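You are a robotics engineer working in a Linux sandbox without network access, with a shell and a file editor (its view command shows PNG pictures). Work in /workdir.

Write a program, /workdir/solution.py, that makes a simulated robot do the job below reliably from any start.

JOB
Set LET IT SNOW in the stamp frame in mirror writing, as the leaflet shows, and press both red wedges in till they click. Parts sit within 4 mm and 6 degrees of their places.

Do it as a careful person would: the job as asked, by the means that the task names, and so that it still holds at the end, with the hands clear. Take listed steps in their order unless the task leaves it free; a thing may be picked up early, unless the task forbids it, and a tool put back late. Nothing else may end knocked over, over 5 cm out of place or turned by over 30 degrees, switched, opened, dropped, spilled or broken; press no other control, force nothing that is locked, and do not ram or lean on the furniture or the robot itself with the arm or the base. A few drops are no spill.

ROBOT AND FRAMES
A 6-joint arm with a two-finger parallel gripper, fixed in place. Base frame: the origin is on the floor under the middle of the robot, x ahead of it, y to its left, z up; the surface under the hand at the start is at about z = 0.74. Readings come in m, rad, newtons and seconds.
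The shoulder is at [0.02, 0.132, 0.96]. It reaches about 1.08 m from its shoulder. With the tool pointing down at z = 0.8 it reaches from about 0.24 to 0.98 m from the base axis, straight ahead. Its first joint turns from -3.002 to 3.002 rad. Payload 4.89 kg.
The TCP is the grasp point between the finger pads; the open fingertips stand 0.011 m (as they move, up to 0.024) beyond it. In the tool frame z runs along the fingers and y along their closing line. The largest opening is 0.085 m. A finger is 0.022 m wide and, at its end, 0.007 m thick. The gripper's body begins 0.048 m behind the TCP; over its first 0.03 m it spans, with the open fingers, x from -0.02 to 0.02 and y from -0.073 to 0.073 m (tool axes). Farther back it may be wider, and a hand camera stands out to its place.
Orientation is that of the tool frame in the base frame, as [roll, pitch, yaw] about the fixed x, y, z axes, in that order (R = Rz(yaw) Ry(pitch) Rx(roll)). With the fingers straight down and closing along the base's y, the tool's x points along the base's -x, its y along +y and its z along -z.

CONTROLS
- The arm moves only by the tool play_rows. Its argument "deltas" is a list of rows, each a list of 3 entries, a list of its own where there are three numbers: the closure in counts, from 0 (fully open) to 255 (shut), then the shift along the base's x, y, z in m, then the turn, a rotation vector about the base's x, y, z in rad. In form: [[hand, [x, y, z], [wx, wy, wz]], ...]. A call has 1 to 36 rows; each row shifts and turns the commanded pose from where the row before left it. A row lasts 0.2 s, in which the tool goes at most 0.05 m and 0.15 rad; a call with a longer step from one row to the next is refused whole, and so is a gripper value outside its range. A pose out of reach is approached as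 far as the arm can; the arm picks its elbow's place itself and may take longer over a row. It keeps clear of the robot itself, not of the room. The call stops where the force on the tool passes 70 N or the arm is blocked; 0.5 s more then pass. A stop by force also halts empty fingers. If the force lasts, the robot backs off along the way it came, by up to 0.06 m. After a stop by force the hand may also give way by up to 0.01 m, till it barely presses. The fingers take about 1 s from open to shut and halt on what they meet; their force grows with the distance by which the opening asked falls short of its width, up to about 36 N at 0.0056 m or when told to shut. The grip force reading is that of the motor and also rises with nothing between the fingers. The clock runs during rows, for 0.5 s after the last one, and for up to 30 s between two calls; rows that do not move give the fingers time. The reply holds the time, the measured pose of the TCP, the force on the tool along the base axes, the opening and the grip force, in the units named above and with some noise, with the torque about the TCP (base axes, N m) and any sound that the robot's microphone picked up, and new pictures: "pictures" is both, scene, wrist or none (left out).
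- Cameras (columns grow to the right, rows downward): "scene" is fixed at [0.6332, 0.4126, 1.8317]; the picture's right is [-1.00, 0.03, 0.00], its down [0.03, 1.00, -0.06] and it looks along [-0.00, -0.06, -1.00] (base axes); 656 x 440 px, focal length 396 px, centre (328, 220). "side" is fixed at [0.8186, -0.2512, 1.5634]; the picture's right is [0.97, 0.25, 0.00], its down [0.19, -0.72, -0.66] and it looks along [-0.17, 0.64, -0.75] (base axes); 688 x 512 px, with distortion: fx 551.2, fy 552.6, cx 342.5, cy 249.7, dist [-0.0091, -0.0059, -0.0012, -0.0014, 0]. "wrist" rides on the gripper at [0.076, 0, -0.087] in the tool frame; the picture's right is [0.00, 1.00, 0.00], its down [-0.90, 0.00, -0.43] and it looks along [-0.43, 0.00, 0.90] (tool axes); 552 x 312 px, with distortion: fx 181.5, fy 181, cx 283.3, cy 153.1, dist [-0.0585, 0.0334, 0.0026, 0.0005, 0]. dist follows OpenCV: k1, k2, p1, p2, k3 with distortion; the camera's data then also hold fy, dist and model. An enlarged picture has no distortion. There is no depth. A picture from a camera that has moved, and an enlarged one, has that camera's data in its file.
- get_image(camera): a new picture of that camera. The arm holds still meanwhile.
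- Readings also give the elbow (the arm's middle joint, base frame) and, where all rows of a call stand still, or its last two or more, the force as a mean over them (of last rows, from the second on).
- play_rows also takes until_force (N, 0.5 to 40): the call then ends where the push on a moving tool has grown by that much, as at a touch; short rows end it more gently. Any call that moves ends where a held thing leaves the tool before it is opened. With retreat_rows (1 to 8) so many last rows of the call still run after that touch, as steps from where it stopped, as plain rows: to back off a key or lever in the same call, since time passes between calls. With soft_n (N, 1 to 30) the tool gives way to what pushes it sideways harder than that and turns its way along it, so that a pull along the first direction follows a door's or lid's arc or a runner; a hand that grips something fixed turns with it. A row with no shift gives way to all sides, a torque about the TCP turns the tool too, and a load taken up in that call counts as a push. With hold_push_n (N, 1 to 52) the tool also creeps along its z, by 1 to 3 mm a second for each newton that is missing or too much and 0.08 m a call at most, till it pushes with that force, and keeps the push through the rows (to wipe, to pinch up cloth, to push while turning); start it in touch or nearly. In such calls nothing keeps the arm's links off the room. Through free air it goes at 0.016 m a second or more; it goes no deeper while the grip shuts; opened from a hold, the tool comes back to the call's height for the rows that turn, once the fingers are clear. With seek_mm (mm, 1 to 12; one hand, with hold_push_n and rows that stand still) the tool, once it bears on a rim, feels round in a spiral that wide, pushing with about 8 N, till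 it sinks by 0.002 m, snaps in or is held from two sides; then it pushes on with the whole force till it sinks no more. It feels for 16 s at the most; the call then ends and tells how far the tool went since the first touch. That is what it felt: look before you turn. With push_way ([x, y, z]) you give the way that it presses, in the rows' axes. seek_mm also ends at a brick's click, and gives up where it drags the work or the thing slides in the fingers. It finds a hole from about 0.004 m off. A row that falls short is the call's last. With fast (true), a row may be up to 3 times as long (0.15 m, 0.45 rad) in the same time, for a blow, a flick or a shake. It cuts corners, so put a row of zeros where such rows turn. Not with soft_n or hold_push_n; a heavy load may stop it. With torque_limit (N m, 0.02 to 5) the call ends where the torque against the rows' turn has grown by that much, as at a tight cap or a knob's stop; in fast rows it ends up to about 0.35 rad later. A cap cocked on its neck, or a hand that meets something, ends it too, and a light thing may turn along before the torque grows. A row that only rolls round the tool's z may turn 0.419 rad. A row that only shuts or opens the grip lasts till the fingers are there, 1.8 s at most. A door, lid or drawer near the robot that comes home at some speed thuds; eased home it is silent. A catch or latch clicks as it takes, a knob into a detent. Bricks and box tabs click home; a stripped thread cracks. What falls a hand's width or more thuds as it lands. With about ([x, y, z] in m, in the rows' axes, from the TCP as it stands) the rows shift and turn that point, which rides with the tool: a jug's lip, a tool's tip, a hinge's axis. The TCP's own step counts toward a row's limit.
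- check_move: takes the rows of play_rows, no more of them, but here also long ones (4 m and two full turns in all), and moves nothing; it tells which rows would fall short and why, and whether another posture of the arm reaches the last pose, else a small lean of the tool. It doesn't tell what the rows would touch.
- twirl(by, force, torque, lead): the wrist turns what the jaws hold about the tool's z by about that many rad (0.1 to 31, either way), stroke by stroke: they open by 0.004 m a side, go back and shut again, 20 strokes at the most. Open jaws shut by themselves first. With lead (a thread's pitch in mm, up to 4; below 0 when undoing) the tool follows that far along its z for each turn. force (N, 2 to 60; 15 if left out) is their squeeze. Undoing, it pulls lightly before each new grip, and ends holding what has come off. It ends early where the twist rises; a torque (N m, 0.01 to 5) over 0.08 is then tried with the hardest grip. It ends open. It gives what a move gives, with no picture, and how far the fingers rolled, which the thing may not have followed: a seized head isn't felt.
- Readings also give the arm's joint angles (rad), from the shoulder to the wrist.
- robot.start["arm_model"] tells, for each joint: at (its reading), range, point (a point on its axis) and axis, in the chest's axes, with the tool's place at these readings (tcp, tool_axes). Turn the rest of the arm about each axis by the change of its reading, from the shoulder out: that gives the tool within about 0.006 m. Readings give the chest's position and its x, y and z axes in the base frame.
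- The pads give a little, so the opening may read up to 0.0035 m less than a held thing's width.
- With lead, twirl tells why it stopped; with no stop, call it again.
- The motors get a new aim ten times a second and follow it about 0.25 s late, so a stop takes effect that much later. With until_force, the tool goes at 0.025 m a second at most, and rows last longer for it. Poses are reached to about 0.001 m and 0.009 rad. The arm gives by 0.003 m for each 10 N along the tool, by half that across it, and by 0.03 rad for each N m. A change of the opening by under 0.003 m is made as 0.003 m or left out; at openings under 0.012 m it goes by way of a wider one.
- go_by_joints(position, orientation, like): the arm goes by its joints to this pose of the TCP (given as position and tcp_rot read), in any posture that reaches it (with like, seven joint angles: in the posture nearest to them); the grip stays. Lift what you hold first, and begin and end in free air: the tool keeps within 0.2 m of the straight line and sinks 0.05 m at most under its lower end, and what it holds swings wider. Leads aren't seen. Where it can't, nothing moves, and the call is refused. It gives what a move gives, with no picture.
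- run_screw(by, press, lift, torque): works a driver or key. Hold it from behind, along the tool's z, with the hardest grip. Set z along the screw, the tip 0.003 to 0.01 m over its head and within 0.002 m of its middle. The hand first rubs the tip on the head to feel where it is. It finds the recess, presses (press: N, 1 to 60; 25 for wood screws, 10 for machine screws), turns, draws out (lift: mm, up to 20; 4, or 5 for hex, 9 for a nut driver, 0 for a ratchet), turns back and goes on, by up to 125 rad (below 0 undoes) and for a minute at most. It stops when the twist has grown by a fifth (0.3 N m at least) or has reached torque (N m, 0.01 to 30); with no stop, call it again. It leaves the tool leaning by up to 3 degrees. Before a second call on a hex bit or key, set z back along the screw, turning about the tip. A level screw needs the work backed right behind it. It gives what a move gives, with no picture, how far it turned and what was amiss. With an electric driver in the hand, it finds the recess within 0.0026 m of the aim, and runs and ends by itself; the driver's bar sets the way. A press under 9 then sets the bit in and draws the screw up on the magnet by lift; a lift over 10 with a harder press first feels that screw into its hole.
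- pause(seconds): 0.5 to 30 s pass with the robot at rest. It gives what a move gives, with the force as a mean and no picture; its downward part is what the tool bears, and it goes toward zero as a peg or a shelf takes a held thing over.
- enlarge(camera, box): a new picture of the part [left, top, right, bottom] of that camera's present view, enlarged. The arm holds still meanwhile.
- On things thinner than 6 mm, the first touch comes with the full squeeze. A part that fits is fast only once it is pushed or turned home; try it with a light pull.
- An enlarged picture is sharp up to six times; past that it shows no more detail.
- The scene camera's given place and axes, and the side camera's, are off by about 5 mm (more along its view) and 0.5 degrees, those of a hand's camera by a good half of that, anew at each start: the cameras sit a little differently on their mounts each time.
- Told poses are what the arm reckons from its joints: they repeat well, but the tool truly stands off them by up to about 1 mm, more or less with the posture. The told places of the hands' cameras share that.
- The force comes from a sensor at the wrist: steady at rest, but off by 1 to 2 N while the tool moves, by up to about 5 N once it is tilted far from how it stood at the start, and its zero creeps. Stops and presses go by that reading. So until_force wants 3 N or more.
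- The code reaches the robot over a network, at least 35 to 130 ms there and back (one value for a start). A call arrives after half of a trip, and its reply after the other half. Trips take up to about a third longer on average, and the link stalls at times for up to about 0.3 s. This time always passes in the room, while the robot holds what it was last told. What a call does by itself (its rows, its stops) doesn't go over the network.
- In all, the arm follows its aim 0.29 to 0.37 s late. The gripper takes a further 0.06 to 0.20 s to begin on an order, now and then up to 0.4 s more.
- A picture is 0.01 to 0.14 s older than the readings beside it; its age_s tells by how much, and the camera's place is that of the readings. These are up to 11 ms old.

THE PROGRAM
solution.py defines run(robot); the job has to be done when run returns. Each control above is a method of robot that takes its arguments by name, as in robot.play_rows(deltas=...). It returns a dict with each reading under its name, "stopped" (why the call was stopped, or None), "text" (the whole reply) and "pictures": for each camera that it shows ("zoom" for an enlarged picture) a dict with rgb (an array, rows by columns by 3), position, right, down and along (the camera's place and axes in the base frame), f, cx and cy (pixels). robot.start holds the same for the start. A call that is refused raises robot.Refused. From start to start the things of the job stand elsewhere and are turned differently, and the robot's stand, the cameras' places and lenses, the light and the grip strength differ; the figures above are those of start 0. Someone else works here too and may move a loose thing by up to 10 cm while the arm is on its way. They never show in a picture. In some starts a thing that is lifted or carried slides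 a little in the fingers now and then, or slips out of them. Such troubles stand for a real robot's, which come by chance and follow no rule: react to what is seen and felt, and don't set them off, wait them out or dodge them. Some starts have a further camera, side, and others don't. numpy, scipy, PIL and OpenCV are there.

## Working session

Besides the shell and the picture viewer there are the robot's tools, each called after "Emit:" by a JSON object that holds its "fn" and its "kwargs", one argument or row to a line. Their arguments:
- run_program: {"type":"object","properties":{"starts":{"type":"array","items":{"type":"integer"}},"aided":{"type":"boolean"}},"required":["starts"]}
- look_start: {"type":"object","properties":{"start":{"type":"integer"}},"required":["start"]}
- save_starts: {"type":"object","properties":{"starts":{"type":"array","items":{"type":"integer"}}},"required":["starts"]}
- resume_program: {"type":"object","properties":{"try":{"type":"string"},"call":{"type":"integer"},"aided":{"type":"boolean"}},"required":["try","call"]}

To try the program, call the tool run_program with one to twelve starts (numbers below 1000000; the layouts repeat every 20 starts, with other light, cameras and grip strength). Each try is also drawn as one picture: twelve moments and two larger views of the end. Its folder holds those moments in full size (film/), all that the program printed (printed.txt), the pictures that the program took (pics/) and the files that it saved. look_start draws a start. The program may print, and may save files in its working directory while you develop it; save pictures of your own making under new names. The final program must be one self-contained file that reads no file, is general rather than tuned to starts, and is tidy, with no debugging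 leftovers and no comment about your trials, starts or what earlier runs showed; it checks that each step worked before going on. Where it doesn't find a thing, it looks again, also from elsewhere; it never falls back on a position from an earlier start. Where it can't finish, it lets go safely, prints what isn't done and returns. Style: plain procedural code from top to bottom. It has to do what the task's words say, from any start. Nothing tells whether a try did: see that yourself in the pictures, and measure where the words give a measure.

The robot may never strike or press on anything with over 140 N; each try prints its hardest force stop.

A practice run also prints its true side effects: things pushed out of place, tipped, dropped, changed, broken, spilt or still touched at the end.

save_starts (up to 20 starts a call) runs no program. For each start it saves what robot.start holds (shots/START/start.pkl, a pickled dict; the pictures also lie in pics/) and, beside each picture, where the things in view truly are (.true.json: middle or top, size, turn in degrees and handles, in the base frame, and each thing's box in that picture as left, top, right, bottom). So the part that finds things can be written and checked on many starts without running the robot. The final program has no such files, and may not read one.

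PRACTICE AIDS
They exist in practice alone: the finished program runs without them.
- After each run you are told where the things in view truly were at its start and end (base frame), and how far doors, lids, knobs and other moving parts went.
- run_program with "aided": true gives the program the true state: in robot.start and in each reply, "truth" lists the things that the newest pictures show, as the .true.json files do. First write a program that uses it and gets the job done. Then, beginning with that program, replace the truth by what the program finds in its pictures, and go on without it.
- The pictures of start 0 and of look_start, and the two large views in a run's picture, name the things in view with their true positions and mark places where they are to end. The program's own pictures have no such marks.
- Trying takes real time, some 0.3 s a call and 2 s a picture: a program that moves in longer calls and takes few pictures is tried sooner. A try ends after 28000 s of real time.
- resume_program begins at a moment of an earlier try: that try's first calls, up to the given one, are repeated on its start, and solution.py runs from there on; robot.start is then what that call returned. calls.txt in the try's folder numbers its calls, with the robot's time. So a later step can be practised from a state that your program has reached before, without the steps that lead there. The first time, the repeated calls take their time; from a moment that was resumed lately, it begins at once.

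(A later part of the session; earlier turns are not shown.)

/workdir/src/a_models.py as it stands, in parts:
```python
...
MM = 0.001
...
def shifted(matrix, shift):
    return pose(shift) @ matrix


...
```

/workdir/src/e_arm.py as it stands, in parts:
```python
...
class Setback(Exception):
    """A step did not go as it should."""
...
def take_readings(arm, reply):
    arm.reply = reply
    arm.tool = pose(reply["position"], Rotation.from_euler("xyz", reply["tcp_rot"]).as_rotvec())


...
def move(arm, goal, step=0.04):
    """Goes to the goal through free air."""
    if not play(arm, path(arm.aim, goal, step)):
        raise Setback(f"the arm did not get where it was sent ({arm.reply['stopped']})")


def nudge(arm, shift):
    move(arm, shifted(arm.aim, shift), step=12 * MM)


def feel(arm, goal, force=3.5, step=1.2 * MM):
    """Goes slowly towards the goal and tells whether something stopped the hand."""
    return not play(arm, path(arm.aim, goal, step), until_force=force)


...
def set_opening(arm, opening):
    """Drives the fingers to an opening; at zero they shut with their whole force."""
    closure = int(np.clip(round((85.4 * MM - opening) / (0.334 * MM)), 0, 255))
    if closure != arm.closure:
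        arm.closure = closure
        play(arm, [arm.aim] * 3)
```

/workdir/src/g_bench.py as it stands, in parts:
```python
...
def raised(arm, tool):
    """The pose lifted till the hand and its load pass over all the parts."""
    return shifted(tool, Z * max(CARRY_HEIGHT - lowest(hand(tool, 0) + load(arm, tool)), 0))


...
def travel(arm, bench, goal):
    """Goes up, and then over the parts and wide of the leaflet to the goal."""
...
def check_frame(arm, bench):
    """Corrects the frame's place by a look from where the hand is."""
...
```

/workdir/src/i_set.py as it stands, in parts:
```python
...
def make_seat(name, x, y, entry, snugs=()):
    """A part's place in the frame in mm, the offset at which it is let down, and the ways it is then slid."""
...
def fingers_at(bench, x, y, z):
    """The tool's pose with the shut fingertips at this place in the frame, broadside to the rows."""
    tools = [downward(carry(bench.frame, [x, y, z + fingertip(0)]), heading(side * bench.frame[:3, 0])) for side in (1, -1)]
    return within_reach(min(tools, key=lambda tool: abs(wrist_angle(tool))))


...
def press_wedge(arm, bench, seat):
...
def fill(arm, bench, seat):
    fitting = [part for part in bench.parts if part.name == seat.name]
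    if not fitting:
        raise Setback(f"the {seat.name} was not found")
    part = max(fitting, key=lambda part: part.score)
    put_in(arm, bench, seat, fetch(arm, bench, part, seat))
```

```bash
cd /workdir && cat src/g_bench.py src/h_grasp.py
```

```text
# ---------------------------------------------------------------- getting about over the table

CARRY_HEIGHT = TABLE + 48 * MM


def outward(position):
    return level(heading(position - FIRST_AXIS))


def raised(arm, tool):
    """The pose lifted till the hand and its load pass over all the parts."""
    return shifted(tool, Z * max(CARRY_HEIGHT - lowest(hand(tool, 0) + load(arm, tool)), 0))


def within_reach(tool):
    """The pose leaned outward about the fingertips as far as the arm needs to get there."""
    axis, tips = np.cross(outward(tool[:3, 3]), Z), carry(tool, Z * fingertip(0))
    leaned = [turned(tool, axis * lean * DEG, tips) for lean in range(0, 30, 3)]
    return next((one for one in leaned if reachable(one)), tool)


def pulled_back(tool, distance):
    position = tool[:3, 3] - outward(tool[:3, 3]) * np.clip(radius_of(tool[:3, 3]) - BODY_RADIUS, 0, distance)
    return downward(position, neutral_yaw(position) - wrist_angle(tool), lean_of(tool))


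def travel(arm, bench, goal):
    """Goes up, and then over the parts and wide of the leaflet to the goal."""
    above = raised(arm, arm.aim)
    if above[2, 3] > arm.aim[2, 3] + 2 * MM:
        move(arm, above, step=12 * MM)
    routes = [[goal]] + [[pulled_back(above, distance), pulled_back(goal, distance), goal] for distance in (0.06, 0.15)]

    def leeway(route):
        tools = [tool for start, end in zip([above] + route, route) for tool in between(start, end, 10)]
        return min(gap([one for tool in tools for one in hand(tool, WIDE_OPEN) + load(arm, tool)], bench.leaflet), 15 * MM)

    for stop in max(routes, key=lambda route: round(leeway(route) / (3 * MM))):
        move(arm, stop)


def placed(bench):
    return [thing(seat.shape, bench.frame @ seat.filled) for seat in bench.seats if seat.filled is not None]


def obstacles(bench, but=None):
    loose = [part for part in bench.parts if part is not but]
    return [thing(FRAME, bench.frame)] + placed(bench) + loose + bench.trays + bench.leaflet


def in_frame(bench, position, margin=0.0):
    return bool((np.abs(carry(inverse(bench.frame), position)[:2]) < np.array([INSIDE_X, INSIDE_Y]) + margin).all())


def ground(bench, position):
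    """The height of the surface under a place."""
    on_tray = any(covers(tray, position, 0) for tray in bench.trays)
    return bench.frame[2, 3] - (0 if in_frame(bench, position) else FLOOR - TRAY_FLOOR * on_tray)


def grounded(view, bench, part):
    """The part's pose moved along the line of sight till it rests on the surface."""
    sight = part.pose[:3, 3] - view.pose[:3, 3]
    return shifted(part.pose, sight / sight[2] * (ground(bench, part.pose[:3, 3]) - lowest([part])))


# ---------------------------------------------------------------- knowing where things are

FRAME_CORNERS = np.array(list(product((-85, 85), (-69, 69), (6,)))) * MM

# The last joint's angle, the TCP's height over the frame, and the frame's middle along the tool's x and y.
CALIBRATION_VIEWS = [(0, 0.14, 0.025, 0), (1.1, 0.1, 0.03, 0.04), (2.2, 0.13, 0.04, 0), (0.4, 0.08, 0.05, -0.04),
                     (-1.1, 0.15, -0.02, -0.03), (-2.2, 0.1, 0.04, 0.03)]


def park(arm, bench, choice):
    """Takes the arm out of the scene camera's way, to the best place or a later choice."""
    view = make_view(arm.robot.start["pictures"]["scene"], bench.scene_pose)
    headings = np.clip(heading(bench.middle - FIRST_AXIS) + np.array([-40, 0, 40]) * DEG, -1.1, 1.1)
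    spots = [FIRST_AXIS + BODY_RADIUS * level(angle) for angle in headings]
    spots.sort(key=lambda spot: -np.linalg.norm(
        onto_plane(view, project(view, [spot, spot + 0.3 * Z]), TABLE) - bench.middle, axis=1).min())
    spot = spots[choice % len(spots)]
    travel(arm, bench, downward(spot, neutral_yaw(spot)))


def overview(arm, bench, choice=0):
    park(arm, bench, choice)
    return scene_view(arm, bench.scene_pose)


def over_frame(bench, angle, height, ahead, aside):
    middle = bench.frame[:3, 3]
    return within_reach(downward(middle + Z * height, neutral_yaw(middle) - angle) @ pose([-ahead, -aside, 0]))


def sight_frame(arm, bench):
    """Finds the frame from close by, and takes the table's colour from its surroundings."""
    travel(arm, bench, over_frame(bench, *CALIBRATION_VIEWS[0]))
    arm.table_colour = 1.0
    view = wrist_view(arm, bench.frame[:3, 3], 0.2)
    arm.table_colour = table_colour(view, bench.frame[:3, 3], 0.14)
    view.rgb /= arm.table_colour
    frame = find_frame(view, bench.frame[:3, 3], 0.12)
    if frame is None:
        raise Setback("the frame is not where it was seen")
    bench.frame = shifted(frame, Z * (bench.frame - frame)[2, 3])


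def touch_floor(arm, bench):
    """Feels for the height of the frame's floor."""
    set_opening(arm, 0)
    tool = over_frame(bench, 0, fingertip(0), 0, 0)
    travel(arm, bench, raised(arm, tool))
    move(arm, shifted(tool, Z * 20 * MM))
    if not feel(arm, shifted(tool, -Z * 10 * MM)):
        raise Setback("the frame's floor was not felt")
    bench.frame[2, 3] = lowest([gripper(arm.tool, 0)]) + 0.3 * MM
    nudge(arm, Z * 45 * MM)


def calibrate(arm, bench):
    """Works out how the hand's camera sits, from views of the frame all round."""
    set_opening(arm, WIDE_OPEN)
    sights = []
    for stand in CALIBRATION_VIEWS:
        travel(arm, bench, over_frame(bench, *stand))
        view = wrist_view(arm, bench.frame[:3, 3], 0.13)
        where = search(view, FRAME, bench.frame, resting(12 * MM, 2 * DEG, 6 * MM), (19, 19, 5, 5), in_the_way(arm))
        tilts = [turn_freedom(X * DEG), turn_freedom(Y * DEG)]
        where, score = refine([view], FRAME, where, resting(3 * MM, 2 * DEG, 3 * MM) + tilts, in_the_way(arm))
        if score > 0.5:
            sights.append((arm.tool, carry(inverse(view.pose) @ where, FRAME_CORNERS)))

    def corrected(change):
        return arm.mount @ pose(change[:3], change[3:6]), displaced(bench.frame, np.r_[change[6:8], 0, 0, 0, change[8]])

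    def misses(change):
        mount, frame = corrected(change)
        return np.ravel([carry(tool @ mount, seen) - carry(frame, FRAME_CORNERS) for tool, seen in sights])

    if len(sights) < 4:
        raise Setback("the frame was not seen clearly")
    fit = least_squares(misses, np.zeros(9), loss="soft_l1", f_scale=0.5 * MM, x_scale=MM)
    if np.median(np.abs(fit.fun)) > 0.8 * MM:
        raise Setback("the views of the frame do not agree")
    arm.mount, bench.frame = corrected(fit.x)


def locate_frame(arm, bench, choice):
    """Finds the frame and the leaflet, and brings both cameras into line with the arm."""
    view = overview(arm, bench, choice)
    seen = find_frame(view, bench.middle, 0.35)
    if seen is None:
        raise Setback("the frame was not found")
    bench.frame = shifted(seen, Z * (TABLE + FLOOR - seen[2, 3]))
    bench.leaflet = find_leaflet(view, bench.frame[:3, 3] - Z * FLOOR)
    sight_frame(arm, bench)
    touch_floor(arm, bench)
    calibrate(arm, bench)
    bench.scene_pose = shifted(bench.scene_pose, (bench.frame - seen)[:3, 3])


def check_frame(arm, bench):
    """Corrects the frame's place by a look from where the hand is."""
    view = wrist_view(arm, bench.frame[:3, 3], 0.11)
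    blockers = in_the_way(arm) + placed(bench)
    where = search(view, FRAME, bench.frame, resting(3 * MM, 1 * DEG), (9, 9, 3), blockers)
    where, score = refine([view], FRAME, where, resting(2 * MM, 1 * DEG), blockers)
    if score < 0.4:
        raise Setback("the frame is not where it was")
    bench.frame = where


def free_spot(view, bench):
    """A bare place on the table in front of the frame, for setting a part down."""
    middle = bench.frame[:3, 3] - Z * FLOOR
    back = -outward(middle)
    spots = [middle + back * way + np.cross(Z, back) * side for way in (0.15, 0.18, 0.21) for side in (0, -0.06, 0.06)]

    def merit(spot):
        crowding = sum(max(0.13 - apart(part.pose, pose(spot)), 0) for part in bench.parts)
        bare = colour_share(view, pose(spot), (0.08, 0.08), BARE)
        return bare - 10 * crowding - 10 * max(BODY_RADIUS + 0.02 - radius_of(spot), 0) - abs(radius_of(spot) - 0.5)

    return max(spots, key=merit)


def survey(arm, bench, choice=0):
    """Finds the parts that are still to be set, and what stands round them."""
    view = overview(arm, bench, choice)
    middle = bench.frame[:3, 3] - Z * FLOOR
    bench.leaflet = find_leaflet(view, middle)
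    bench.trays = find_trays(view, middle)
    bench.parts = []
    for family, (_, _, usual, fallen) in FAMILIES.items():
        count = sum(seat.family == family and seat.filled is None for seat in bench.seats)
        found = []
        for stances in (usual, usual + fallen):
            if sum(part.score > 0.75 for part in found) < count:
                found = find_parts(view, middle + Z * TRAY_FLOOR, WORK_RADIUS, family, stances, bench.leaflet, placed(bench))
        bench.parts += found[:count]
    for part in bench.parts:
        part.pose = grounded(view, bench, part)
    bench.stage = free_spot(view, bench)


# ---------------------------------------------------------------- choosing a grasp

QUARTER_TURNS = [pose(rotvec=rotvec) for rotvec in Rotation.create_group("O").as_rotvec()]
PICK_PLAY, RELEASE_PLAY = 5 * MM, 4 * MM
HOVER = 35 * MM


def upright(where):
    return where[2, 2] > 0.7


def grasps(part, leans):
    """The ways to take a part from above, each with the tool's pose, the part's pose in the tool and a cost."""
    for turn in QUARTER_TURNS:
        square, half = part.pose @ turn, extent(part.shape, inverse(turn))
        if square[2, 2] < -0.7 and half[1] < 20 * MM:
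            slides = (0, -20, 20, -40, 40) if half[0] > 30 * MM else (0,)
            back = pose(-Z * fingertip(2 * half[1]))
            for depth, slide, (pitch, roll) in product((11, 7.5, 4.5), slides, leans):
                tips = square @ pose([slide * MM, 0, depth * MM - half[2]], Y * pitch * DEG)
                yield SimpleNamespace(tool=tips @ pose(rotvec=X * roll * DEG) @ back, grip=inverse(tips @ back) @ part.pose,
                                      width=2 * half[1], cost=8 / depth + abs(slide) / 25 + abs(pitch) / 8 + abs(roll) / 3)


PLAIN_LEANS = list(product((0, -8, 8, -16, 16), (0,))) + list(product((0,), (-5, 5, -10, 10)))
TURNING_LEANS = list(product((-35, 35, -55, 55), (0,)))


def room(bench, part, tool, opening):
    """How far the hand stays from everything but the part."""
    things = hand(tool, opening)
    return min(lowest(things) - ground(bench, tool[:3, 3]), gap(things, obstacles(bench, part)))


def plan(bench, part, targets, leans=PLAIN_LEANS):
    """The best grasp with which the part can be taken and let go at one of the targets, or None."""
    options = []
    for grasp, target in product(grasps(part, leans), targets):
        release = target @ inverse(grasp.grip)
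        if release[2, 2] < -0.5 and all(reachable(shifted(tool, Z * lift)) for tool in (grasp.tool, release) for lift in (0, HOVER)):
            twist = abs(wrist_angle(grasp.tool)) + abs(wrist_angle(release))
            options.append((grasp.cost + twist / 20 + abs(lean_of(release) @ np.cross(Z, outward(release[:3, 3]))) / 2, grasp, target))
    best, least, rooms = None, np.inf, {}
    for cost, grasp, target in sorted(options, key=lambda option: option[0]):
        if cost >= least:
            break
        if id(grasp) not in rooms:
            rooms[id(grasp)] = room(bench, part, grasp.tool, grasp.width + PICK_PLAY)
        cost += max(2 - rooms[id(grasp)] / MM, 0)
        if cost < least and rooms[id(grasp)] > 0 and room(bench, part, target @ inverse(grasp.grip), grasp.width + RELEASE_PLAY) > 0:
            best, least = SimpleNamespace(**vars(grasp), target=target), cost
    return best


def on_stage(bench, part, stance):
    """Poses all round in which the part could stand on the free spot."""
    middle = bench.stage + Z * extent(part.shape, stance)[2]
    return [turned(shifted(stance, middle - stance[:3, 3]), Z * yaw * DEG) for yaw in range(0, 360, 30)]


def nearest_stance(where):
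    return max(QUARTER_TURNS, key=lambda turn: turn[2, :3] @ where[2, :3])


def onward_plan(bench, part, seat):
    """A plan that brings an upright part to its seat, or turns any other part towards upright."""
    if upright(part.pose):
        turns = [UPRIGHT] if part.name in ONE_WAY_UP else [UPRIGHT, HALF_TURN]
        return plan(bench, part, [bench.frame @ seat.entry @ turn for turn in turns])
    stances = [UPRIGHT] if part.pose[2, 2] > -0.7 else [ON_FRONT, ON_FLANK]
    return plan(bench, part, [where for stance in stances for where in on_stage(bench, part, stance)], TURNING_LEANS)


def next_plan(bench, part, seat):
    """The onward plan, or else one that first sets the part down where an onward plan can be made."""
    best = onward_plan(bench, part, seat)
    if best is None:
        here, handy = part.pose, []
        for where in on_stage(bench, part, nearest_stance(here)):
            part.pose = where
            handy += [where] if onward_plan(bench, part, seat) else []
        part.pose = here
        best = plan(bench, part, handy)
    if best is None:
        raise Setback(f"there is no way to grip the {part.name}")
    return best


# ---------------------------------------------------------------- picking up and setting down

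def inspect(arm, bench, part):
    """Brings the part's pose up to date by a look from where the hand is."""
    middle = part.pose[:3, 3]
    view = wrist_view(arm, middle, np.linalg.norm(part.shape.half) + 25 * MM)
    side = min(part.pose[:3, :3].T, key=lambda axis: abs(axis[2]))
    foot = pose(np.r_[middle[:2], ground(bench, middle)], Z * heading(side))
    _, _, usual, fallen = FAMILIES[part.family]
    seen = best_fit(view, part.family, foot, usual + fallen, in_the_way(arm) + [thing(FRAME, bench.frame)] + placed(bench))
    if seen.score < 0.45:
        raise Setback(f"the {part.name} is not where it was seen")
    where = seen.pose
    shift = (where[:3, 3] - middle) * [1, 1, 0]
    if np.linalg.norm(shift) < 10 * MM:
        for other in bench.parts + bench.trays:
            other.pose = shifted(other.pose, shift * (apart(other.pose, where) < 0.2))
    part.pose, part.name = where, seen.name


def hover(arm, tool):
    return raised(arm, shifted(tool, Z * HOVER))


def pick(arm, bench, part, grasp):
    travel(arm, bench, hover(arm, grasp.tool))
    set_opening(arm, grasp.width + PICK_PLAY)
    if feel(arm, grasp.tool, 5, 4 * MM):
        raise Setback(f"the fingers met something beside the {part.name}")
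    grip = inverse(arm.tool) @ grasp.tool @ grasp.grip
    grip[1, 3], grip[:3, :3] = 0, grasp.grip[:3, :3]
    set_opening(arm, 0)
    bench.parts.remove(part)
    if not -4 * MM < arm.reply["grip_width"] - grasp.width < 1.5 * MM:
        set_opening(arm, grasp.width + 2 * PICK_PLAY)
        raise Setback(f"the {part.name} did not come to lie between the fingers")
    arm.held = SimpleNamespace(part=part, shape=part.shape, grip=grip, width=grasp.width)


def check_load(arm, bench):
    """Sees how the part lies between the fingers."""
    where = arm.tool @ arm.held.grip
    view = wrist_view(arm, where[:3, 3], np.linalg.norm(arm.held.shape.half) + 15 * MM)
    blockers = [gripper(arm.tool, arm.held.width)] + placed(bench)
    x, y, z = arm.tool[:3, :3].T
    slips = [shift_freedom(x * 6 * MM), shift_freedom(z * 6 * MM), turn_freedom(y * 8 * DEG)]
    starts = [where, search(view, arm.held.shape, where, slips, (13, 13, 9), blockers)]
    freedoms = [slip / 6 for slip in slips] + [shift_freedom(y * 0.5 * MM)]
    fits = [refine([view], arm.held.shape, start, freedoms, blockers) for start in starts]
    where, score = fits[fits[1][1] > fits[0][1] + 0.03]
    if score < 0.45:
        raise Setback(f"the {arm.held.part.name} does not lie in the fingers as it did")
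    arm.held.grip = inverse(arm.tool) @ where


def let_go(arm, play):
    """Opens the fingers a little and lifts them clear."""
    width, arm.held = arm.held.width, None
    set_opening(arm, width + play)
    move(arm, hover(arm, arm.aim), step=8 * MM)


def set_down(arm, bench, target):
    """Puts the held part on the table."""
    part = arm.held.part
    travel(arm, bench, raised(arm, target @ inverse(arm.held.grip)))
    check_load(arm, bench)
    tool = target @ inverse(arm.held.grip)
    move(arm, shifted(tool, Z * 8 * MM), step=12 * MM)
    feel(arm, shifted(tool, -Z * 5 * MM))
    let_go(arm, 2 * PICK_PLAY)
    part.pose = target
    bench.parts.append(part)


def fetch(arm, bench, part, seat):
    """Gets the part into the hand in a way that suits its seat, by way of the free spot where needed."""
    for _ in range(5):
        set_opening(arm, WIDE_OPEN)
        travel(arm, bench, hover(arm, next_plan(bench, part, seat).tool))
        inspect(arm, bench, part)
        if upright(part.pose) and part.name != seat.name:
            raise Setback(f"what was taken for the {seat.name} is the {part.name}")
        grasp = next_plan(bench, part, seat)
        pick(arm, bench, part, grasp)
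        if in_frame(bench, grasp.target[:3, 3]):
            return grasp.target
        set_down(arm, bench, grasp.target)
    raise Setback(f"the {part.name} could not be brought upright")
```

```bash
cd /workdir && cat src/i_set.py src/z_run.py dbg.py build.py dev.py; ls; ls runs 2>/dev/null | tail -30
```

```text
# ---------------------------------------------------------------- setting the parts in the frame

def make_seat(name, x, y, entry, snugs=()):
    """A part's place in the frame in mm, the offset at which it is let down, and the ways it is then slid."""
    family = name if name in FAMILIES else "stamp"
    shape = FAMILIES[family][0]
    home = pose([x * MM, y * MM, shape.half[2]])
    return SimpleNamespace(name=name, family=family, shape=shape, home=home, entry=shifted(home, np.array(entry) * MM),
                           snugs=snugs, filled=None)


def make_seats():
    """The places in the leaflet's order."""
    seats = []
    for row, y, bar_entry in zip(ROWS, (42, -6), [(0, -17, 0.5), (0, -10.5, 9.5)]):
        seats += [make_seat(name, 61.2 - 24 * k, y, (-1.5, -1.5, 1), [X, Y]) for k, name in enumerate(row[:0:-1])]
        seats += [make_seat(row[0], -60, y, (0, -1.5, 1), [Y]), make_seat("bar", 0, y - 24, bar_entry)]
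    return seats + [make_seat("wedge", side * POCKET_X / MM, -48, (0, 0, 1.5)) for side in (1, -1)]


def lower_in(arm, bench, seat, entry):
    """Lets the held part down into the frame, a little to one side where it catches."""
    for aside in np.array([0, 1, -1, 2, -2]) * MM:
        tool = bench.frame @ pose(X * aside) @ entry @ inverse(arm.held.grip)
        move(arm, shifted(tool, Z * (30 * MM - lowest([thing(seat.shape, entry)]))), step=12 * MM)
        feel(arm, tool, step=2 * MM)
        short = arm.tool[2, 3] - tool[2, 3]
        if short < 1.5 * MM:
            return
        nudge(arm, Z * 10 * MM)
        check_load(arm, bench)
    raise Setback(f"the {seat.name} does not go down into its place")


def fingers_at(bench, x, y, z):
    """The tool's pose with the shut fingertips at this place in the frame, broadside to the rows."""
    tools = [downward(carry(bench.frame, [x, y, z + fingertip(0)]), heading(side * bench.frame[:3, 0])) for side in (1, -1)]
    return within_reach(min(tools, key=lambda tool: abs(wrist_angle(tool))))


def push_bar(arm, bench, seat):
    """Pushes a bar up to its row with the shut fingers."""
    set_opening(arm, 0)
    behind = seat.entry[1, 3] - 19 * MM
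    over_wall = behind < -INSIDE_Y + 9 * MM
    tool = fingers_at(bench, 0, behind, WALL if over_wall else 0)
    travel(arm, bench, raised(arm, tool))
    move(arm, shifted(tool, Z * 18 * MM), step=12 * MM)
    feel(arm, shifted(tool, -Z * 3 * MM if over_wall else Z * 8 * MM))
    if over_wall:
        nudge(arm, Z * 1 * MM)
    feel(arm, shifted(arm.aim, bench.frame[:3, 1] * (seat.home[1, 3] - behind - 12 * MM)), 7, 2 * MM)
    nudge(arm, -bench.frame[:3, 1] * 2 * MM + Z * 2 * MM)


def see_seat(arm, bench, seat, expected):
    """The pose in the frame of the part in this seat, or None."""
    where = bench.frame @ expected
    view = wrist_view(arm, where[:3, 3], np.linalg.norm(seat.shape.half) + 15 * MM)
    blockers = in_the_way(arm) + [thing(FRAME, bench.frame)] + [one for one in placed(bench) if apart(one.pose, where) > 10 * MM]
    where = search(view, seat.shape, where, resting(3 * MM, 3 * DEG), (9, 9, 5), blockers)
    where, score = refine([view], seat.shape, where, resting(2 * MM, 2 * DEG), blockers)
    return inverse(bench.frame) @ where if score > 0.45 else None


def put_in(arm, bench, seat, target):
    """Sets the held part in its seat and checks that it sits there."""
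    entry = inverse(bench.frame) @ target
    travel(arm, bench, raised(arm, target @ inverse(arm.held.grip)))
    check_frame(arm, bench)
    check_load(arm, bench)
    lower_in(arm, bench, seat, entry)
    for way in seat.snugs:
        feel(arm, shifted(arm.aim, bench.frame[:3, :3] @ way * 5 * MM), step=0.8 * MM)
    let_go(arm, RELEASE_PLAY)
    if seat.family == "bar":
        push_bar(arm, bench, seat)
        move(arm, hover(arm, arm.aim), step=12 * MM)
    set_opening(arm, WIDE_OPEN)
    seat.filled = see_seat(arm, bench, seat, seat.home)
    if seat.filled is None:
        raise Setback(f"the {seat.name} does not sit in its place")


def press_wedge(arm, bench, seat):
    set_opening(arm, 0)
    tool = fingers_at(bench, *seat.filled[:2, 3], 2 * seat.shape.half[2])
    travel(arm, bench, raised(arm, tool))
    move(arm, shifted(tool, Z * 12 * MM), step=12 * MM)
    for force in (4, 10, 10, 10):
        feel(arm, shifted(tool, -Z * 15 * MM), force)
        _log("PRESS", (arm.tool - tool)[2, 3] / MM, {k: v for k, v in arm.reply.items() if k not in ("truth", "pictures", "text", "chest axes", "chest position", "elbow", "joint angles")})
    nudge(arm, Z * 30 * MM)


def fill(arm, bench, seat):
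    fitting = [part for part in bench.parts if part.name == seat.name]
    if not fitting:
        raise Setback(f"the {seat.name} was not found")
    part = max(fitting, key=lambda part: part.score)
    put_in(arm, bench, seat, fetch(arm, bench, part, seat))


# ---------------------------------------------------------------- the job

ATTEMPTS = 6


def put_aside(arm, bench):
    """Empties the hand onto the free spot."""
    if arm.held:
        part = arm.held.part
        poses = on_stage(bench, part, nearest_stance(arm.tool @ arm.held.grip))
        set_down(arm, bench, min(poses, key=lambda where: abs(wrist_angle(where @ inverse(arm.held.grip)))))


def persist(arm, bench, step, *details):
    """Does a step; after a setback it empties the hand, looks over the table again and has another go."""
    for attempt in range(ATTEMPTS):
        try:
            if attempt and bench.stage is not None:
                put_aside(arm, bench)
                survey(arm, bench, attempt - 1)
            return step(arm, bench, *details)
        except (Setback, arm.robot.Refused) as setback:
            print(f"Setback: {setback}.")
    raise Setback("too many setbacks")


def prepare(arm, bench):
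    locate_frame(arm, bench, 0)
    survey(arm, bench)


def run(robot):
    pictures = robot.start["pictures"]
    arm = SimpleNamespace(robot=robot, closure=0, held=None, table_colour=1.0)
    take_readings(arm, robot.start)
    arm.aim = arm.tool
    arm.mount = inverse(arm.tool) @ told_pose(pictures["wrist"])
    scene = make_view(pictures["scene"], told_pose(pictures["scene"]))
    bench = SimpleNamespace(scene_pose=scene.pose, middle=onto_plane(scene, scene.centre, TABLE), leaflet=[], stage=None,
                            seats=make_seats())
    persist(arm, bench, prepare)
    for seat in bench.seats:
        persist(arm, bench, fill, seat)
    for seat in bench.seats[-2:]:
        persist(arm, bench, press_wedge, seat)
    park(arm, bench, 0)


# ======== development only ========
import time, functools, pickle, traceback
np.set_printoptions(precision=1,suppress=True,linewidth=200)
_G=SimpleNamespace(arm=None,bench=None,f=open("trace.txt","w"),views=[],truth=None)
def _log(*a): print("%6.1f"%(_G.arm.reply["clock"] if _G.arm else 0),*a,file=_G.f,flush=True)
def _p(T): return "[%.1f %.1f %.1f | %.1f %.1f %.1f]"%(*T[:3,3]/MM,*Rotation.from_matrix(T[:3,:3]).as_euler("xyz",degrees=True))
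def _wrap(name,after=None,before=None):
    f=globals()[name]
    @functools.wraps(f)
    def g(*a,**k):
        if a and hasattr(a[0],"robot"): _G.arm=a[0]
        if len(a)>1 and hasattr(a[1],"seats"): _G.bench=a[1]
        b=before(*a,**k) if before else None
        try: r=f(*a,**k)
        except Exception as e:
            if not getattr(e,"_seen",0): _log("!!",name,type(e).__name__,e); e._seen=1; _G.sb=getattr(_G,"sb",0)+1; pickle.dump((_G.bench,{k:v for k,v in vars(_G.arm).items() if k not in("robot","reply")}),open("state%d.pkl"%_G.sb,"wb"))
            raise
        if after: after(r,b,*a,**k)
        return r
    globals()[name]=g
def _true(where):
    T=_G.truth or []
    if not T: return ""
    t=min(T,key=lambda t:np.linalg.norm(np.array(t["centre"])-where[:3,3]))
    return "vs %s d=%s yaw %.1f"%(t["name"],(where[:3,3]-t["centre"])/MM,(heading(where[:3,0])/DEG-t["yaw"]+90)%180-90)
_en=enlarged
def enlarged(arm,camera,corners):
    r=arm.robot.enlarge(camera=camera,box=[int(round(v)) for v in corners]); _G.truth=r.get("truth") or _G.truth; _G.n=getattr(_G,"n",0)+1; _G.pic=r["pictures"]["zoom"]
    return r["pictures"]["zoom"]
_rf=refine
def refine(views,shape,where,freedoms,blockers=()):
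    r=_rf(views,shape,where,freedoms,blockers); _G.score=r[1]; _G.last=(views[0].pose,shape,r[0]); return r
def _keep(tag,shape,where):
    _G.views.append((tag,_G.n,{k:(cv2.imencode(".jpg",v[...,::-1],[1,96])[1] if k=="rgb" else v) for k,v in _G.pic.items()},_G.last[0],[k for k in("STAMP","BLANK","BAR","WEDGE","FRAME") if globals()[k] is shape][0],where,_G.arm.tool,_G.arm.reply["grip_width"],_G.arm.table_colour))
    return "#%d"%_G.n
_wrap("sight_frame",lambda r,b,arm,bench:_log("sight",_p(bench.frame),arm.table_colour,_true(bench.frame)))
_wrap("touch_floor",lambda r,b,arm,bench:_log("floor",bench.frame[2,3]/MM))
_ls=least_squares
def least_squares(*a,**k):
    r=_ls(*a,**k); _log("calib n",len(r.fun)//12,"median %.2f max %.2f"%(np.median(np.abs(r.fun))/MM,np.abs(r.fun).max()/MM),r.x/MM); return r
_wrap("calibrate",lambda r,b,arm,bench:_log("calibrated",_p(bench.frame),_p(arm.mount),_true(bench.frame)))
_wrap("survey",lambda r,b,arm,bench,*a,**k:_log("survey",[(p.name,round(p.score,2)) for p in bench.parts],"trays",len(bench.trays),"leaflet",len(bench.leaflet),"stage",bench.stage/MM))
_wrap("fill",None,lambda arm,bench,seat:_log("== fill",seat.name,_p(seat.home)))
_wrap("next_plan",lambda r,b,bench,part,seat:_log(" plan %.1fs"%(time.process_time()-b),"grip",_p(r.grip),"cost %.1f w %.0f room %.1f wrist %.1f"%(r.cost,r.width/MM,room(bench,part,r.tool,r.width+PICK_PLAY)/MM,wrist_angle(r.tool)),"seat" if in_frame(bench,r.target[:3,3]) else "STAGE"),lambda *a:time.process_time())
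_wrap("inspect",lambda r,b,arm,bench,part:_log(" inspect",_keep("inspect",part.shape,part.pose),part.name,"%.2f"%_G.score,_p(part.pose),"moved",(part.pose-b)[:3,3]/MM,_true(part.pose)),lambda arm,bench,part:part.pose)
_wrap("pick",lambda r,b,arm,*a:_log(" picked w %.1f"%(arm.reply["grip_width"]/MM),arm.reply["wrist_force"]))
_wrap("check_load",lambda r,b,arm,bench:_log(" load",_keep("load",arm.held.shape,arm.tool@arm.held.grip),"%.2f"%_G.score,"d",(arm.held.grip-b)[:3,3]/MM,rotvec_between(b,arm.held.grip)/DEG,_true(arm.tool@arm.held.grip)),lambda arm,bench:arm.held.grip)
_wrap("check_frame",lambda r,b,arm,bench:_log(" frame",_keep("frame",FRAME,bench.frame),"%.2f"%_G.score,"d",_p(inverse(b)@bench.frame)),lambda arm,bench:bench.frame)
def _feel(r,b,arm,goal,*a,**k):
    F=_G.bench.frame; R=F[:3,:3].T
    _log("  feel",r,"short",R@(goal-arm.tool)[:3,3]/MM,"F",R@arm.reply["wrist_force"],"held "+_p(inverse(F)@arm.tool@arm.held.grip) if arm.held else "tips %s"%(carry(inverse(F)@arm.tool,Z*fingertip(0))/MM))
_wrap("feel",_feel)
_wrap("see_seat",lambda r,b,arm,bench,seat,*a:_log(" seat",seat.name,_keep("seat",seat.shape,_G.last[2]),"%.2f"%_G.score,r is not None and _p(inverse(seat.home)@r),_true(_G.last[2])))
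def _play(r,b,arm,*a,**k):
    x={k:v for k,v in arm.reply.items() if "sound" in k or "hear" in k}
    if x or (not r and "as much as was asked" not in str(arm.reply["stopped"])): _log("  play",r,x,arm.reply["stopped"],arm.reply["text"][:200] if not r else "")
_wrap("play",_play)
_wrap("move")
def _scene(r,b,arm,*a):
    _G.scenes=getattr(_G,"scenes",0)+1
    pickle.dump((cv2.imencode(".jpg",np.uint8(np.clip(r.rgb[...,::-1]*100,0,255)),[1,97,cv2.IMWRITE_JPEG_SAMPLING_FACTOR,cv2.IMWRITE_JPEG_SAMPLING_FACTOR_444])[1],r.pose,r.f,r.centre,getattr(_G.bench,"frame",None)),open("scene%d.pkl"%_G.scenes,"wb"))
_wrap("scene_view",_scene)
_wrap("overview")
_run=run
def run(robot):
    try: _run(robot)
    except Exception: _log(traceback.format_exc()); print("CRASH")
    pickle.dump(_G.views,open("views.pkl","wb"))
import glob,sys
files=sorted(glob.glob('/workdir/src/[a-y]_*.py'))
if len(sys.argv)>1 and sys.argv[1]=='final': files+=['/workdir/src/z_run.py']
else: files+=sys.argv[1:]
open('/workdir/solution.py','w').write(''.join(open(f).read() for f in files))
import pickle,glob,json,time
for f in sorted(glob.glob('/workdir/src/[a-y]_*.py')): exec(compile(open(f).read(),f,'exec'))
def toolT(p): T=pose(p[0]); T[:3,:3]=p[1]; return T
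def draw(rgb,view,items,scale=1):
    im=cv2.resize(rgb,None,fx=scale,fy=scale,interpolation=cv2.INTER_CUBIC) if scale!=1 else rgb.copy()
    im=np.ascontiguousarray(im)
    for shape,where,label in items:
        e=edge_profiles(view,shape,where,1*MM,())
        if e is None: continue
        for p in e.pixels: cv2.circle(im,tuple(((p*scale-.5)*16).astype(int)),14,(0,255,255),-1,cv2.LINE_AA,4)
        if label: cv2.putText(im,label,tuple((e.pixels.min(0)*scale).astype(int)),0,0.5,(255,255,0),1,cv2.LINE_AA)
    return im
def save(ims,f='/workdir/pics/a.png',cols=3):
    h=max(i.shape[0] for i in ims);w=max(i.shape[1] for i in ims);rows=-(-len(ims)//cols)
    W=np.zeros((h*rows,w*cols,3),np.uint8)
    for j,i in enumerate(ims): W[(j//cols)*h:(j//cols)*h+i.shape[0],(j%cols)*w:(j%cols)*w+i.shape[1]]=i
    cv2.imwrite(f,W[...,::-1])
np.set_printoptions(precision=3,suppress=True,linewidth=160)
def survey(s):
    whole,P,truth,tool=pickle.load(open(f'/workdir/data/survey{s}.pkl','rb'))
    T=json.load(open(f'/workdir/shots/{s}/pics/000_scene.true.json'))['things']
    return whole,make_view(whole,P),T
def rundir(r): return glob.glob(f'/workdir/runs/{r}*')[0] if '_' not in r else '/workdir/runs/'+r
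def scene(r,n):
    j,P,f,c,F=pickle.load(open(rundir(r)+f'/scene{n}.pkl','rb')); rgb=cv2.imdecode(j,1)[...,::-1].astype(np.float32)/100
    return SimpleNamespace(rgb=np.maximum(rgb,.02),pose=P,f=f,centre=c,size=np.array(rgb.shape[1::-1])),F
def views(r):
    out={}
    for tag,n,pic,P,shape,where,tool,w,col in pickle.load(open(rundir(r)+'/views.pkl','rb')):
        pic=dict(pic,rgb=np.ascontiguousarray(cv2.imdecode(pic['rgb'],1)[...,::-1]))
        out[n]=SimpleNamespace(tag=tag,rgb=pic['rgb'],view=make_view(pic,P,col),shape=globals()[shape],where=where,tool=tool,w=w)
    return out
build.py
data
dbg.py
dev.py
e1.py
e2.py
e3.py
e4.py
e5.py
explib.py
mont.py
mount1.pkl
pics
runs
shots
show.py
solution.py
src
start0
t1.py
t10.py
t2.py
t3.py
t4.py
t5.py
t6.py
t7.py
t8.py
t9.py
v1.py
v2.py
v3.py
v4.py
v5.py
x1.py
x2.py
x3.py
009_start9
010_start3
011_start4
012_start10
012_start11
012_start12
012_start13
012_start14
012_start15
012_start16
012_start3
012_start4
012_start6
012_start7
012_start9
013_start14
013_start17
013_start18
013_start19
013_start6
013_start7
014_start1
015_start1
016_start1
017_start1
018_start1
019_start4
020_start0
020_start16
020_start2
```

```bash
cd /workdir && ls runs/020_start2; grep -n "PRESS\|== fill wedge" runs/020_start2/trace.txt | cut -c1-400; tail -30 runs/020_start2/calls.txt | cut -c1-200; wc -l runs/020_start2/calls.txt
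```

```text
calls.txt
film
film.png
pics
printed.txt
scene1.pkl
scene2.pkl
solution.py
trace.txt
views.pkl
173: 524.5 == fill wedge [36.0 -48.0 12.0 | 0.0 0.0 0.0]
183: 553.7 == fill wedge [-36.0 -48.0 12.0 | 0.0 0.0 0.0]
201: 620.7 PRESS 1.1111178782219344 {'stopped': "stopped in row 13: the force on the tool changed by as much as was asked; the commanded pose now lies on the row's line, as far along as the tool got", 'clock': 620.7, 'position': [0.5347, 0.4231, 0.7954], 'tcp_rot': [3.138, 0.0, -1.122], 'wrist_force': [1.6, -1.4, 0.9], 'moment': [0.25, 0.22, -0.01], 'grip_width': 0.0, 'grip_force': 23.8, "joints a
203: 622.5 PRESS 1.1111178782219344 {'stopped': "stopped in row 6: the force on the tool changed by as much as was asked; the commanded pose now lies on the row's line, as far along as the tool got", 'clock': 622.5, 'position': [0.5348, 0.4232, 0.7954], 'tcp_rot': [3.138, 0.0, -1.122], 'wrist_force': [0.8, -1.5, 1.4], 'moment': [0.22, 0.18, 0.0], 'grip_width': 0.0, 'grip_force': 24.0, "joints allo
205: 624.3 PRESS 1.1111178782219344 {'stopped': "stopped in row 6: the force on the tool changed by as much as was asked; the commanded pose now lies on the row's line, as far along as the tool got", 'clock': 624.3, 'position': [0.5348, 0.4231, 0.7954], 'tcp_rot': [3.138, 0.0, -1.122], 'wrist_force': [0.9, -1.7, 1.4], 'moment': [0.24, 0.21, -0.01], 'grip_width': 0.0, 'grip_force': 21.9, "joints al
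207: 626.1 PRESS 1.1111178782219344 {'stopped': "stopped in row 5: the force on the tool changed by as much as was asked; the commanded pose now lies on the row's line, as far along as the tool got", 'clock': 626.1, 'position': [0.5347, 0.423, 0.7954], 'tcp_rot': [-3.137, 0.002, -1.114], 'wrist_force': [0.4, -1.5, 2.3], 'moment': [0.24, 0.04, -0.03], 'grip_width': 0.0, 'grip_force': 23.5, "joints 
209: 633.2 PRESS 1.0111178782219454 {'stopped': "stopped in row 13: the force on the tool changed by as much as was asked; the commanded pose now lies on the row's line, as far along as the tool got", 'clock': 633.2, 'position': [0.5029, 0.4885, 0.7953], 'tcp_rot': [3.136, -0.004, -1.122], 'wrist_force': [1.5, -1.2, 0.4], 'moment': [0.19, 0.22, -0.02], 'grip_width': 0.0, 'grip_force': 23.4, "joint
211: 635.0 PRESS 1.0111178782219454 {'stopped': "stopped in row 6: the force on the tool changed by as much as was asked; the commanded pose now lies on the row's line, as far along as the tool got", 'clock': 635.0, 'position': [0.503, 0.4886, 0.7953], 'tcp_rot': [3.138, -0.003, -1.114], 'wrist_force': [1.6, -1.1, 1.1], 'moment': [0.14, 0.26, -0.03], 'grip_width': 0.0, 'grip_force': 23.8, "joints 
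213: 636.8 PRESS 1.0111178782219454 {'stopped': "stopped in row 6: the force on the tool changed by as much as was asked; the commanded pose now lies on the row's line, as far along as the tool got", 'clock': 636.8, 'position': [0.5031, 0.4887, 0.7953], 'tcp_rot': [3.14, -0.002, -1.114], 'wrist_force': [1.6, -1.2, 1.8], 'moment': [0.25, 0.18, -0.01], 'grip_width': 0.0, 'grip_force': 23.5, "joints 
215: 638.8 PRESS 1.0111178782219454 {'stopped': "stopped in row 6: the force on the tool changed by as much as was asked; the commanded pose now lies on the row's line, as far along as the tool got", 'clock': 638.8, 'position': [0.5031, 0.4887, 0.7953], 'tcp_rot': [-3.136, -0.002, -1.121], 'wrist_force': [1.8, -1.4, 1.7], 'moment': [0.2, 0.27, -0.02], 'grip_width': 0.0, 'grip_force': 24.3, "joints
350 590.0 s play_rows
351 592.2 s play_rows
352 594.8 s play_rows
353 596.6 s play_rows
354 598.4 s play_rows
355 601.6 s play_rows
356 601.8 s enlarge
357 602.0 s enlarge
358 603.0 s play_rows
359 606.8 s play_rows
360 608.4 s play_rows
361 610.2 s play_rows
362 612.6 s play_rows
363 612.7 s enlarge
364 615.1 s play_rows
365 616.4 s play_rows
366 617.4 s play_rows
367 620.7 s play_rows
368 622.5 s play_rows
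369 624.3 s play_rows
370 626.1 s play_rows
371 627.5 s play_rows
372 628.9 s play_rows
373 629.9 s play_rows
374 633.2 s play_rows
375 635.0 s play_rows
376 636.8 s play_rows
377 638.8 s play_rows
378 640.1 s play_rows
379 645.0 s play_rows
379 runs/020_start2/calls.txt
```

View /workdir/start0/pics/000_scene.png

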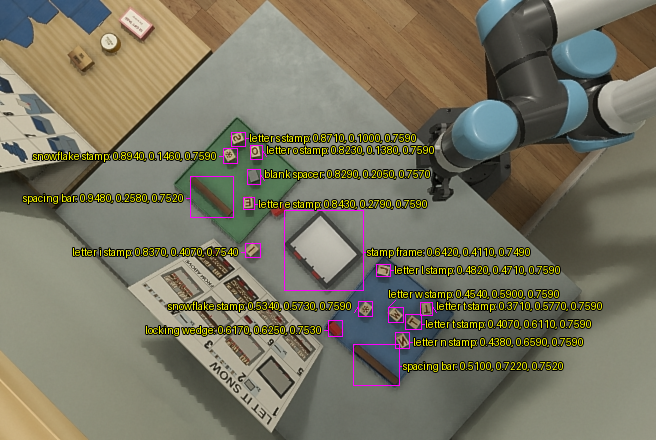

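```bash
cd /workdir && ls pics | head -50; cat x3.py | head -40; grep -n "PRESS" runs/020_start2/trace.txt | head -1 | cut -c380-1200
```

```text
a.png
all_a.png
all_b.png
b.png
m0.png
m12.png
m18.png
m6.png

def run(robot):
    np.set_printoptions(precision=1,suppress=True,linewidth=200)
    arm=SimpleNamespace(robot=robot,closure=0,held=None)
    take_readings(arm,robot.start)
    p=np.array([0.65,-0.17,0.84]); g=downward(p,np.pi+0.5); move(arm,g); aim=g
    def step(d,n=1,**k):
        nonlocal aim
        take_readings(arm,robot.play_rows(deltas=[[0,list(np.array(d)*MM/n),[0,0,0]]]*n,**k)); aim=shifted(aim,np.array(d)*MM)
        print(d,n,k,(arm.tool-aim)[:3,3]/MM,rotvec_between(aim,arm.tool)*1000,np.array(arm.reply["joint angles"])*1000)
    for k in range(3): step([0,0,0])
    step([0,0,0],8)
    for k in range(6): step([0.3,0,0])
    for k in range(4): step([-0.3,0,0])
    for k in range(4): step([0,0,-3],3)
    for k in range(4): step([0,0,-3],3,until_force=5)
    for k in range(3): step([0,2,0],3)
    for k in range(3): step([0,0,10],3)
rce': 23.8, "joints allow a turn about the tool's z of": [4.538, -1.396], 'stopped in row 13': "the force on the tool changed by as much as was asked; the commanded pose now lies on the row's line, as far along as the tool got"}
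```

```bash
cd /workdir && cat > x4.py <<'EOF'

def run(robot):
    np.set_printoptions(precision=1,suppress=True,linewidth=200)
    arm=SimpleNamespace(robot=robot,closure=255,held=None)
    take_readings(arm,robot.start); arm.aim=arm.tool
    top=shifted(arm.tool,-Z*12*MM)
    def show(tag):
        r=arm.reply
        print(tag,"%.2f"%((arm.tool-top)[2,3]/MM),r["wrist_force"],{k:v for k,v in r.items() if k not in ("truth","pictures","text","chest axes","chest position","elbow","joint angles","position","tcp_rot","wrist_force","moment","grip_width","grip_force","clock","joints allow a turn about the tool's z of")})
    for force in (4,15,20,25,30,40):
        feel(arm,shifted(top,-Z*20*MM),force); show(force)
    print(arm.reply["text"])
    nudge(arm,Z*30*MM); show("up")
    robot.enlarge(camera="wrist",box=[200,120,380,222])
EOF
python3 build.py x4.py
```

```text
(no output)
```

Emit:
{"fn": "resume_program", "kwargs": {
  "try": "020_start2",
  "call": 366,
  "aided": true
}}

```text
start 2: the program ran to its end; ended at 637 s after 8 calls; force stops 0; side effects: none; picture: runs/021_start2/film.png
truly, at the start (base frame, m): stamp frame middle [0.561, 0.477, 0.749], turned -64.0 degrees; letter l stamp middle [0.399, 0.67, 0.759], turned -42.0 degrees; letter e stamp middle [0.85, 0.293, 0.759], turned 131.0 degrees; letter t stamp middle [0.301, 0.714, 0.759], turned 95.0 degrees; blank spacer middle [0.733, 0.246, 0.757], turned -117.0 degrees; letter i stamp middle [0.777, 0.335, 0.759], turned -90.0 degrees; letter t stamp middle [0.349, 0.693, 0.759], turned 120.0 degrees; snowflake stamp middle [0.386, 0.739, 0.759], turned -132.0 degrees; letter s stamp middle [0.84, 0.217, 0.759], turned -89.0 degrees; letter n stamp middle [0.451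, 0.653, 0.759], turned -133.0 degrees; letter o stamp middle [0.801, 0.383, 0.759], turned 23.0 degrees; letter w stamp middle [0.43, 0.704, 0.759], turned -118.0 degrees; snowflake stamp middle [0.721, 0.312, 0.759], turned -59.0 degrees; spacing bar middle [0.485, 0.795, 0.752], turned -42.0 degrees; spacing bar middle [0.874, 0.383, 0.752], turned -39.0 degrees; locking wedge middle [0.352, 0.775, 0.753], turned 49.0 degrees
truly, at the end (base frame, m): stamp frame middle [0.561, 0.477, 0.749], turned -64.0 degrees; letter l stamp middle [0.626, 0.44, 0.76], turned -64.0 degrees; letter e stamp middle [0.615, 0.461, 0.76], turned -64.0 degrees; letter t stamp middle [0.605, 0.483, 0.76], turned -64.0 degrees; blank spacer middle [0.594, 0.505, 0.758], turned -64.0 degrees; letter i stamp middle [0.584, 0.526, 0.76], turned -64.0 degrees; letter t stamp middle [0.573, 0.549, 0.76], turned -64.0 degrees; snowflake stamp middle [0.583, 0.419, 0.76], turned 116.0 degrees; letter s stamp middle [0.572, 0.441, 0.76], turned -64.0 degrees; letter n stamp middle [0.562, 0.462, 0.76], turned -64.0 degrees; letter o stamp middle [0.551, 0.484, 0.76], turned 116.0 degrees; letter w stamp middle [0.541, 0.506, 0.76], turned -64.0 degrees; snowflake stamp middle [0.53, 0.528, 0.76], turned 116.0 degrees; spacing bar middle [0.577, 0.485, 0.754], turned -64.0 degrees; spacing bar middle [0.534, 0.464, 0.754], turned 116.0 degrees; locking wedge middle [0.502, 0.488, 0.759], turned -64.0 degrees
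n the tool changed by as much as was asked; the commanded pose now lies on the row's line, as far along as the tool got"}
15 0.00 [1.6, -1.3, 0.2] {'stopped': "stopped in row 8: the force on the tool changed by as much as was asked; the commanded pose now lies on the row's line, as far along as the tool got", 'heard': 'snap', 'stopped in row 8': "the force on the tool changed by as much as was asked; the commanded pose now lies on the row's line, as far along as the tool got"}
20 -0.30 [1.4, -1.0, 1.0] {'stopped': "stopped in row 10: the force on the tool changed by as much as was asked; the commanded pose now lies on the row's line, as far along as the tool got", 'stopped in row 10': "the force on the tool changed by as much as was asked; the commanded pose now lies on the row's line, as far along as the tool got"}
25 -0.30 [2.1, -1.0, 1.2] {'stopped': "stopped in row 11: the force on the tool changed by as much as was asked; the commanded pose now lies on the row's line, as far along as the tool got", 'stopped in row 11': "the force on the tool changed by as much as was asked; the commanded pose now lies on the row's line, as far along as the tool got"}
30 -0.30 [1.1, -1.5, 3.4] {'stopped': "stopped in row 12: the force on the tool changed by as much as was asked; the commanded pose now lies on the row's line, as far along as the tool got", 'stopped in row 12': "the force on the tool changed by as much as was asked; the commanded pose now lies on the row's line, as far along as the tool got"}
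40 -0.30 [1.0, -1.7, 2.9] {'stopped': "stopped in row 17: the force on the tool changed by as much as was asked; the commanded pose now lies on the row's line, as far along as the tool got", 'stopped in row 17': "the force on the tool changed by as much as was asked; the commanded pose now lies on the row's line, as far along as the tool got"}
clock: 635.4
position: [0.5348, 0.4232, 0.7942]
tcp_rot: [3.139, 0.0, -1.122]
wrist_force: [1.0, -1.7, 2.9]
moment: [0.2, 0.18, -0.05]
grip_width: 0.0
grip_force: 23.7
joint angles: [0.517, 0.604, 0.0, 1.738, 2.339, 1.571, -1.503]
elbow: [0.2669, 0.125, 1.3098]
joints allow a turn about the tool's z of: [4.538, -1.396]
chest position: [0.0003, 0.0001, 0.9599]
chest axes: [[1.0, 0.0, 0.0001], [0.0, 1.0, 0.0001], [-0.0001, -0.0001, 1.0]]
stopped in row 17: the force on the tool changed by as much as was asked; the commanded pose now lies on the row's line, as far along as the tool got
up 28.70 [1.3, -1.3, 0.1] {'stopped': None}
```

```bash
cd /workdir && python3 - <<'EOF'
import re
def sub(f,a,b):
    s=open(f).read(); assert s.count(a)==1,(f,a,s.count(a)); open(f,'w').write(s.replace(a,b))
sub('src/h_grasp.py',"    bench.parts.remove(part)\n","    bench.parts = [other for other in bench.parts if other is not part]\n")
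s=open('src/i_set.py').read()
a=s.index("def press_wedge"); b=s.index("def fill(")
s=s[:a]+'''def press_wedge(arm, bench, seat):
    """Presses a wedge down with the shut fingers till it clicks."""
    set_opening(arm, 0)
    above = (*seat.filled[:2, 3], 2 * seat.shape.half[2])
    travel(arm, bench, raised(arm, fingers_at(bench, *above)))
    check_frame(arm, bench)
    tool = fingers_at(bench, *above)
    move(arm, shifted(tool, Z * 12 * MM), step=12 * MM)
    for force in PRESS_FORCES:
        feel(arm, shifted(tool, -Z * 15 * MM), force)
        seat.clicked = "snap" in str(arm.reply.get("heard"))
        if seat.clicked:
            break
    nudge(arm, Z * 30 * MM)
    if not seat.clicked:
        raise Setback("the wedge did not click")


'''+s[b:]
s=s.replace("def make_seat(name","PRESS_FORCES = (22, 32, 40)\n\n\ndef make_seat(name",1)
open('src/i_set.py','w').write(s)
sub('src/h_grasp.py',"    for _ in range(5):\n","    for _ in range(5):\n")
sub('src/i_set.py','''    fitting = [part for part in bench.parts if part.name == seat.name]
''','''    fitting = [part for part in bench.parts if part.name == seat.name]
    fitting = fitting or [part for part in bench.parts if part.name == seat.family]
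''')
EOF
python3 build.py src/z_run.py dbg.py; nproc
```

```text
2
```

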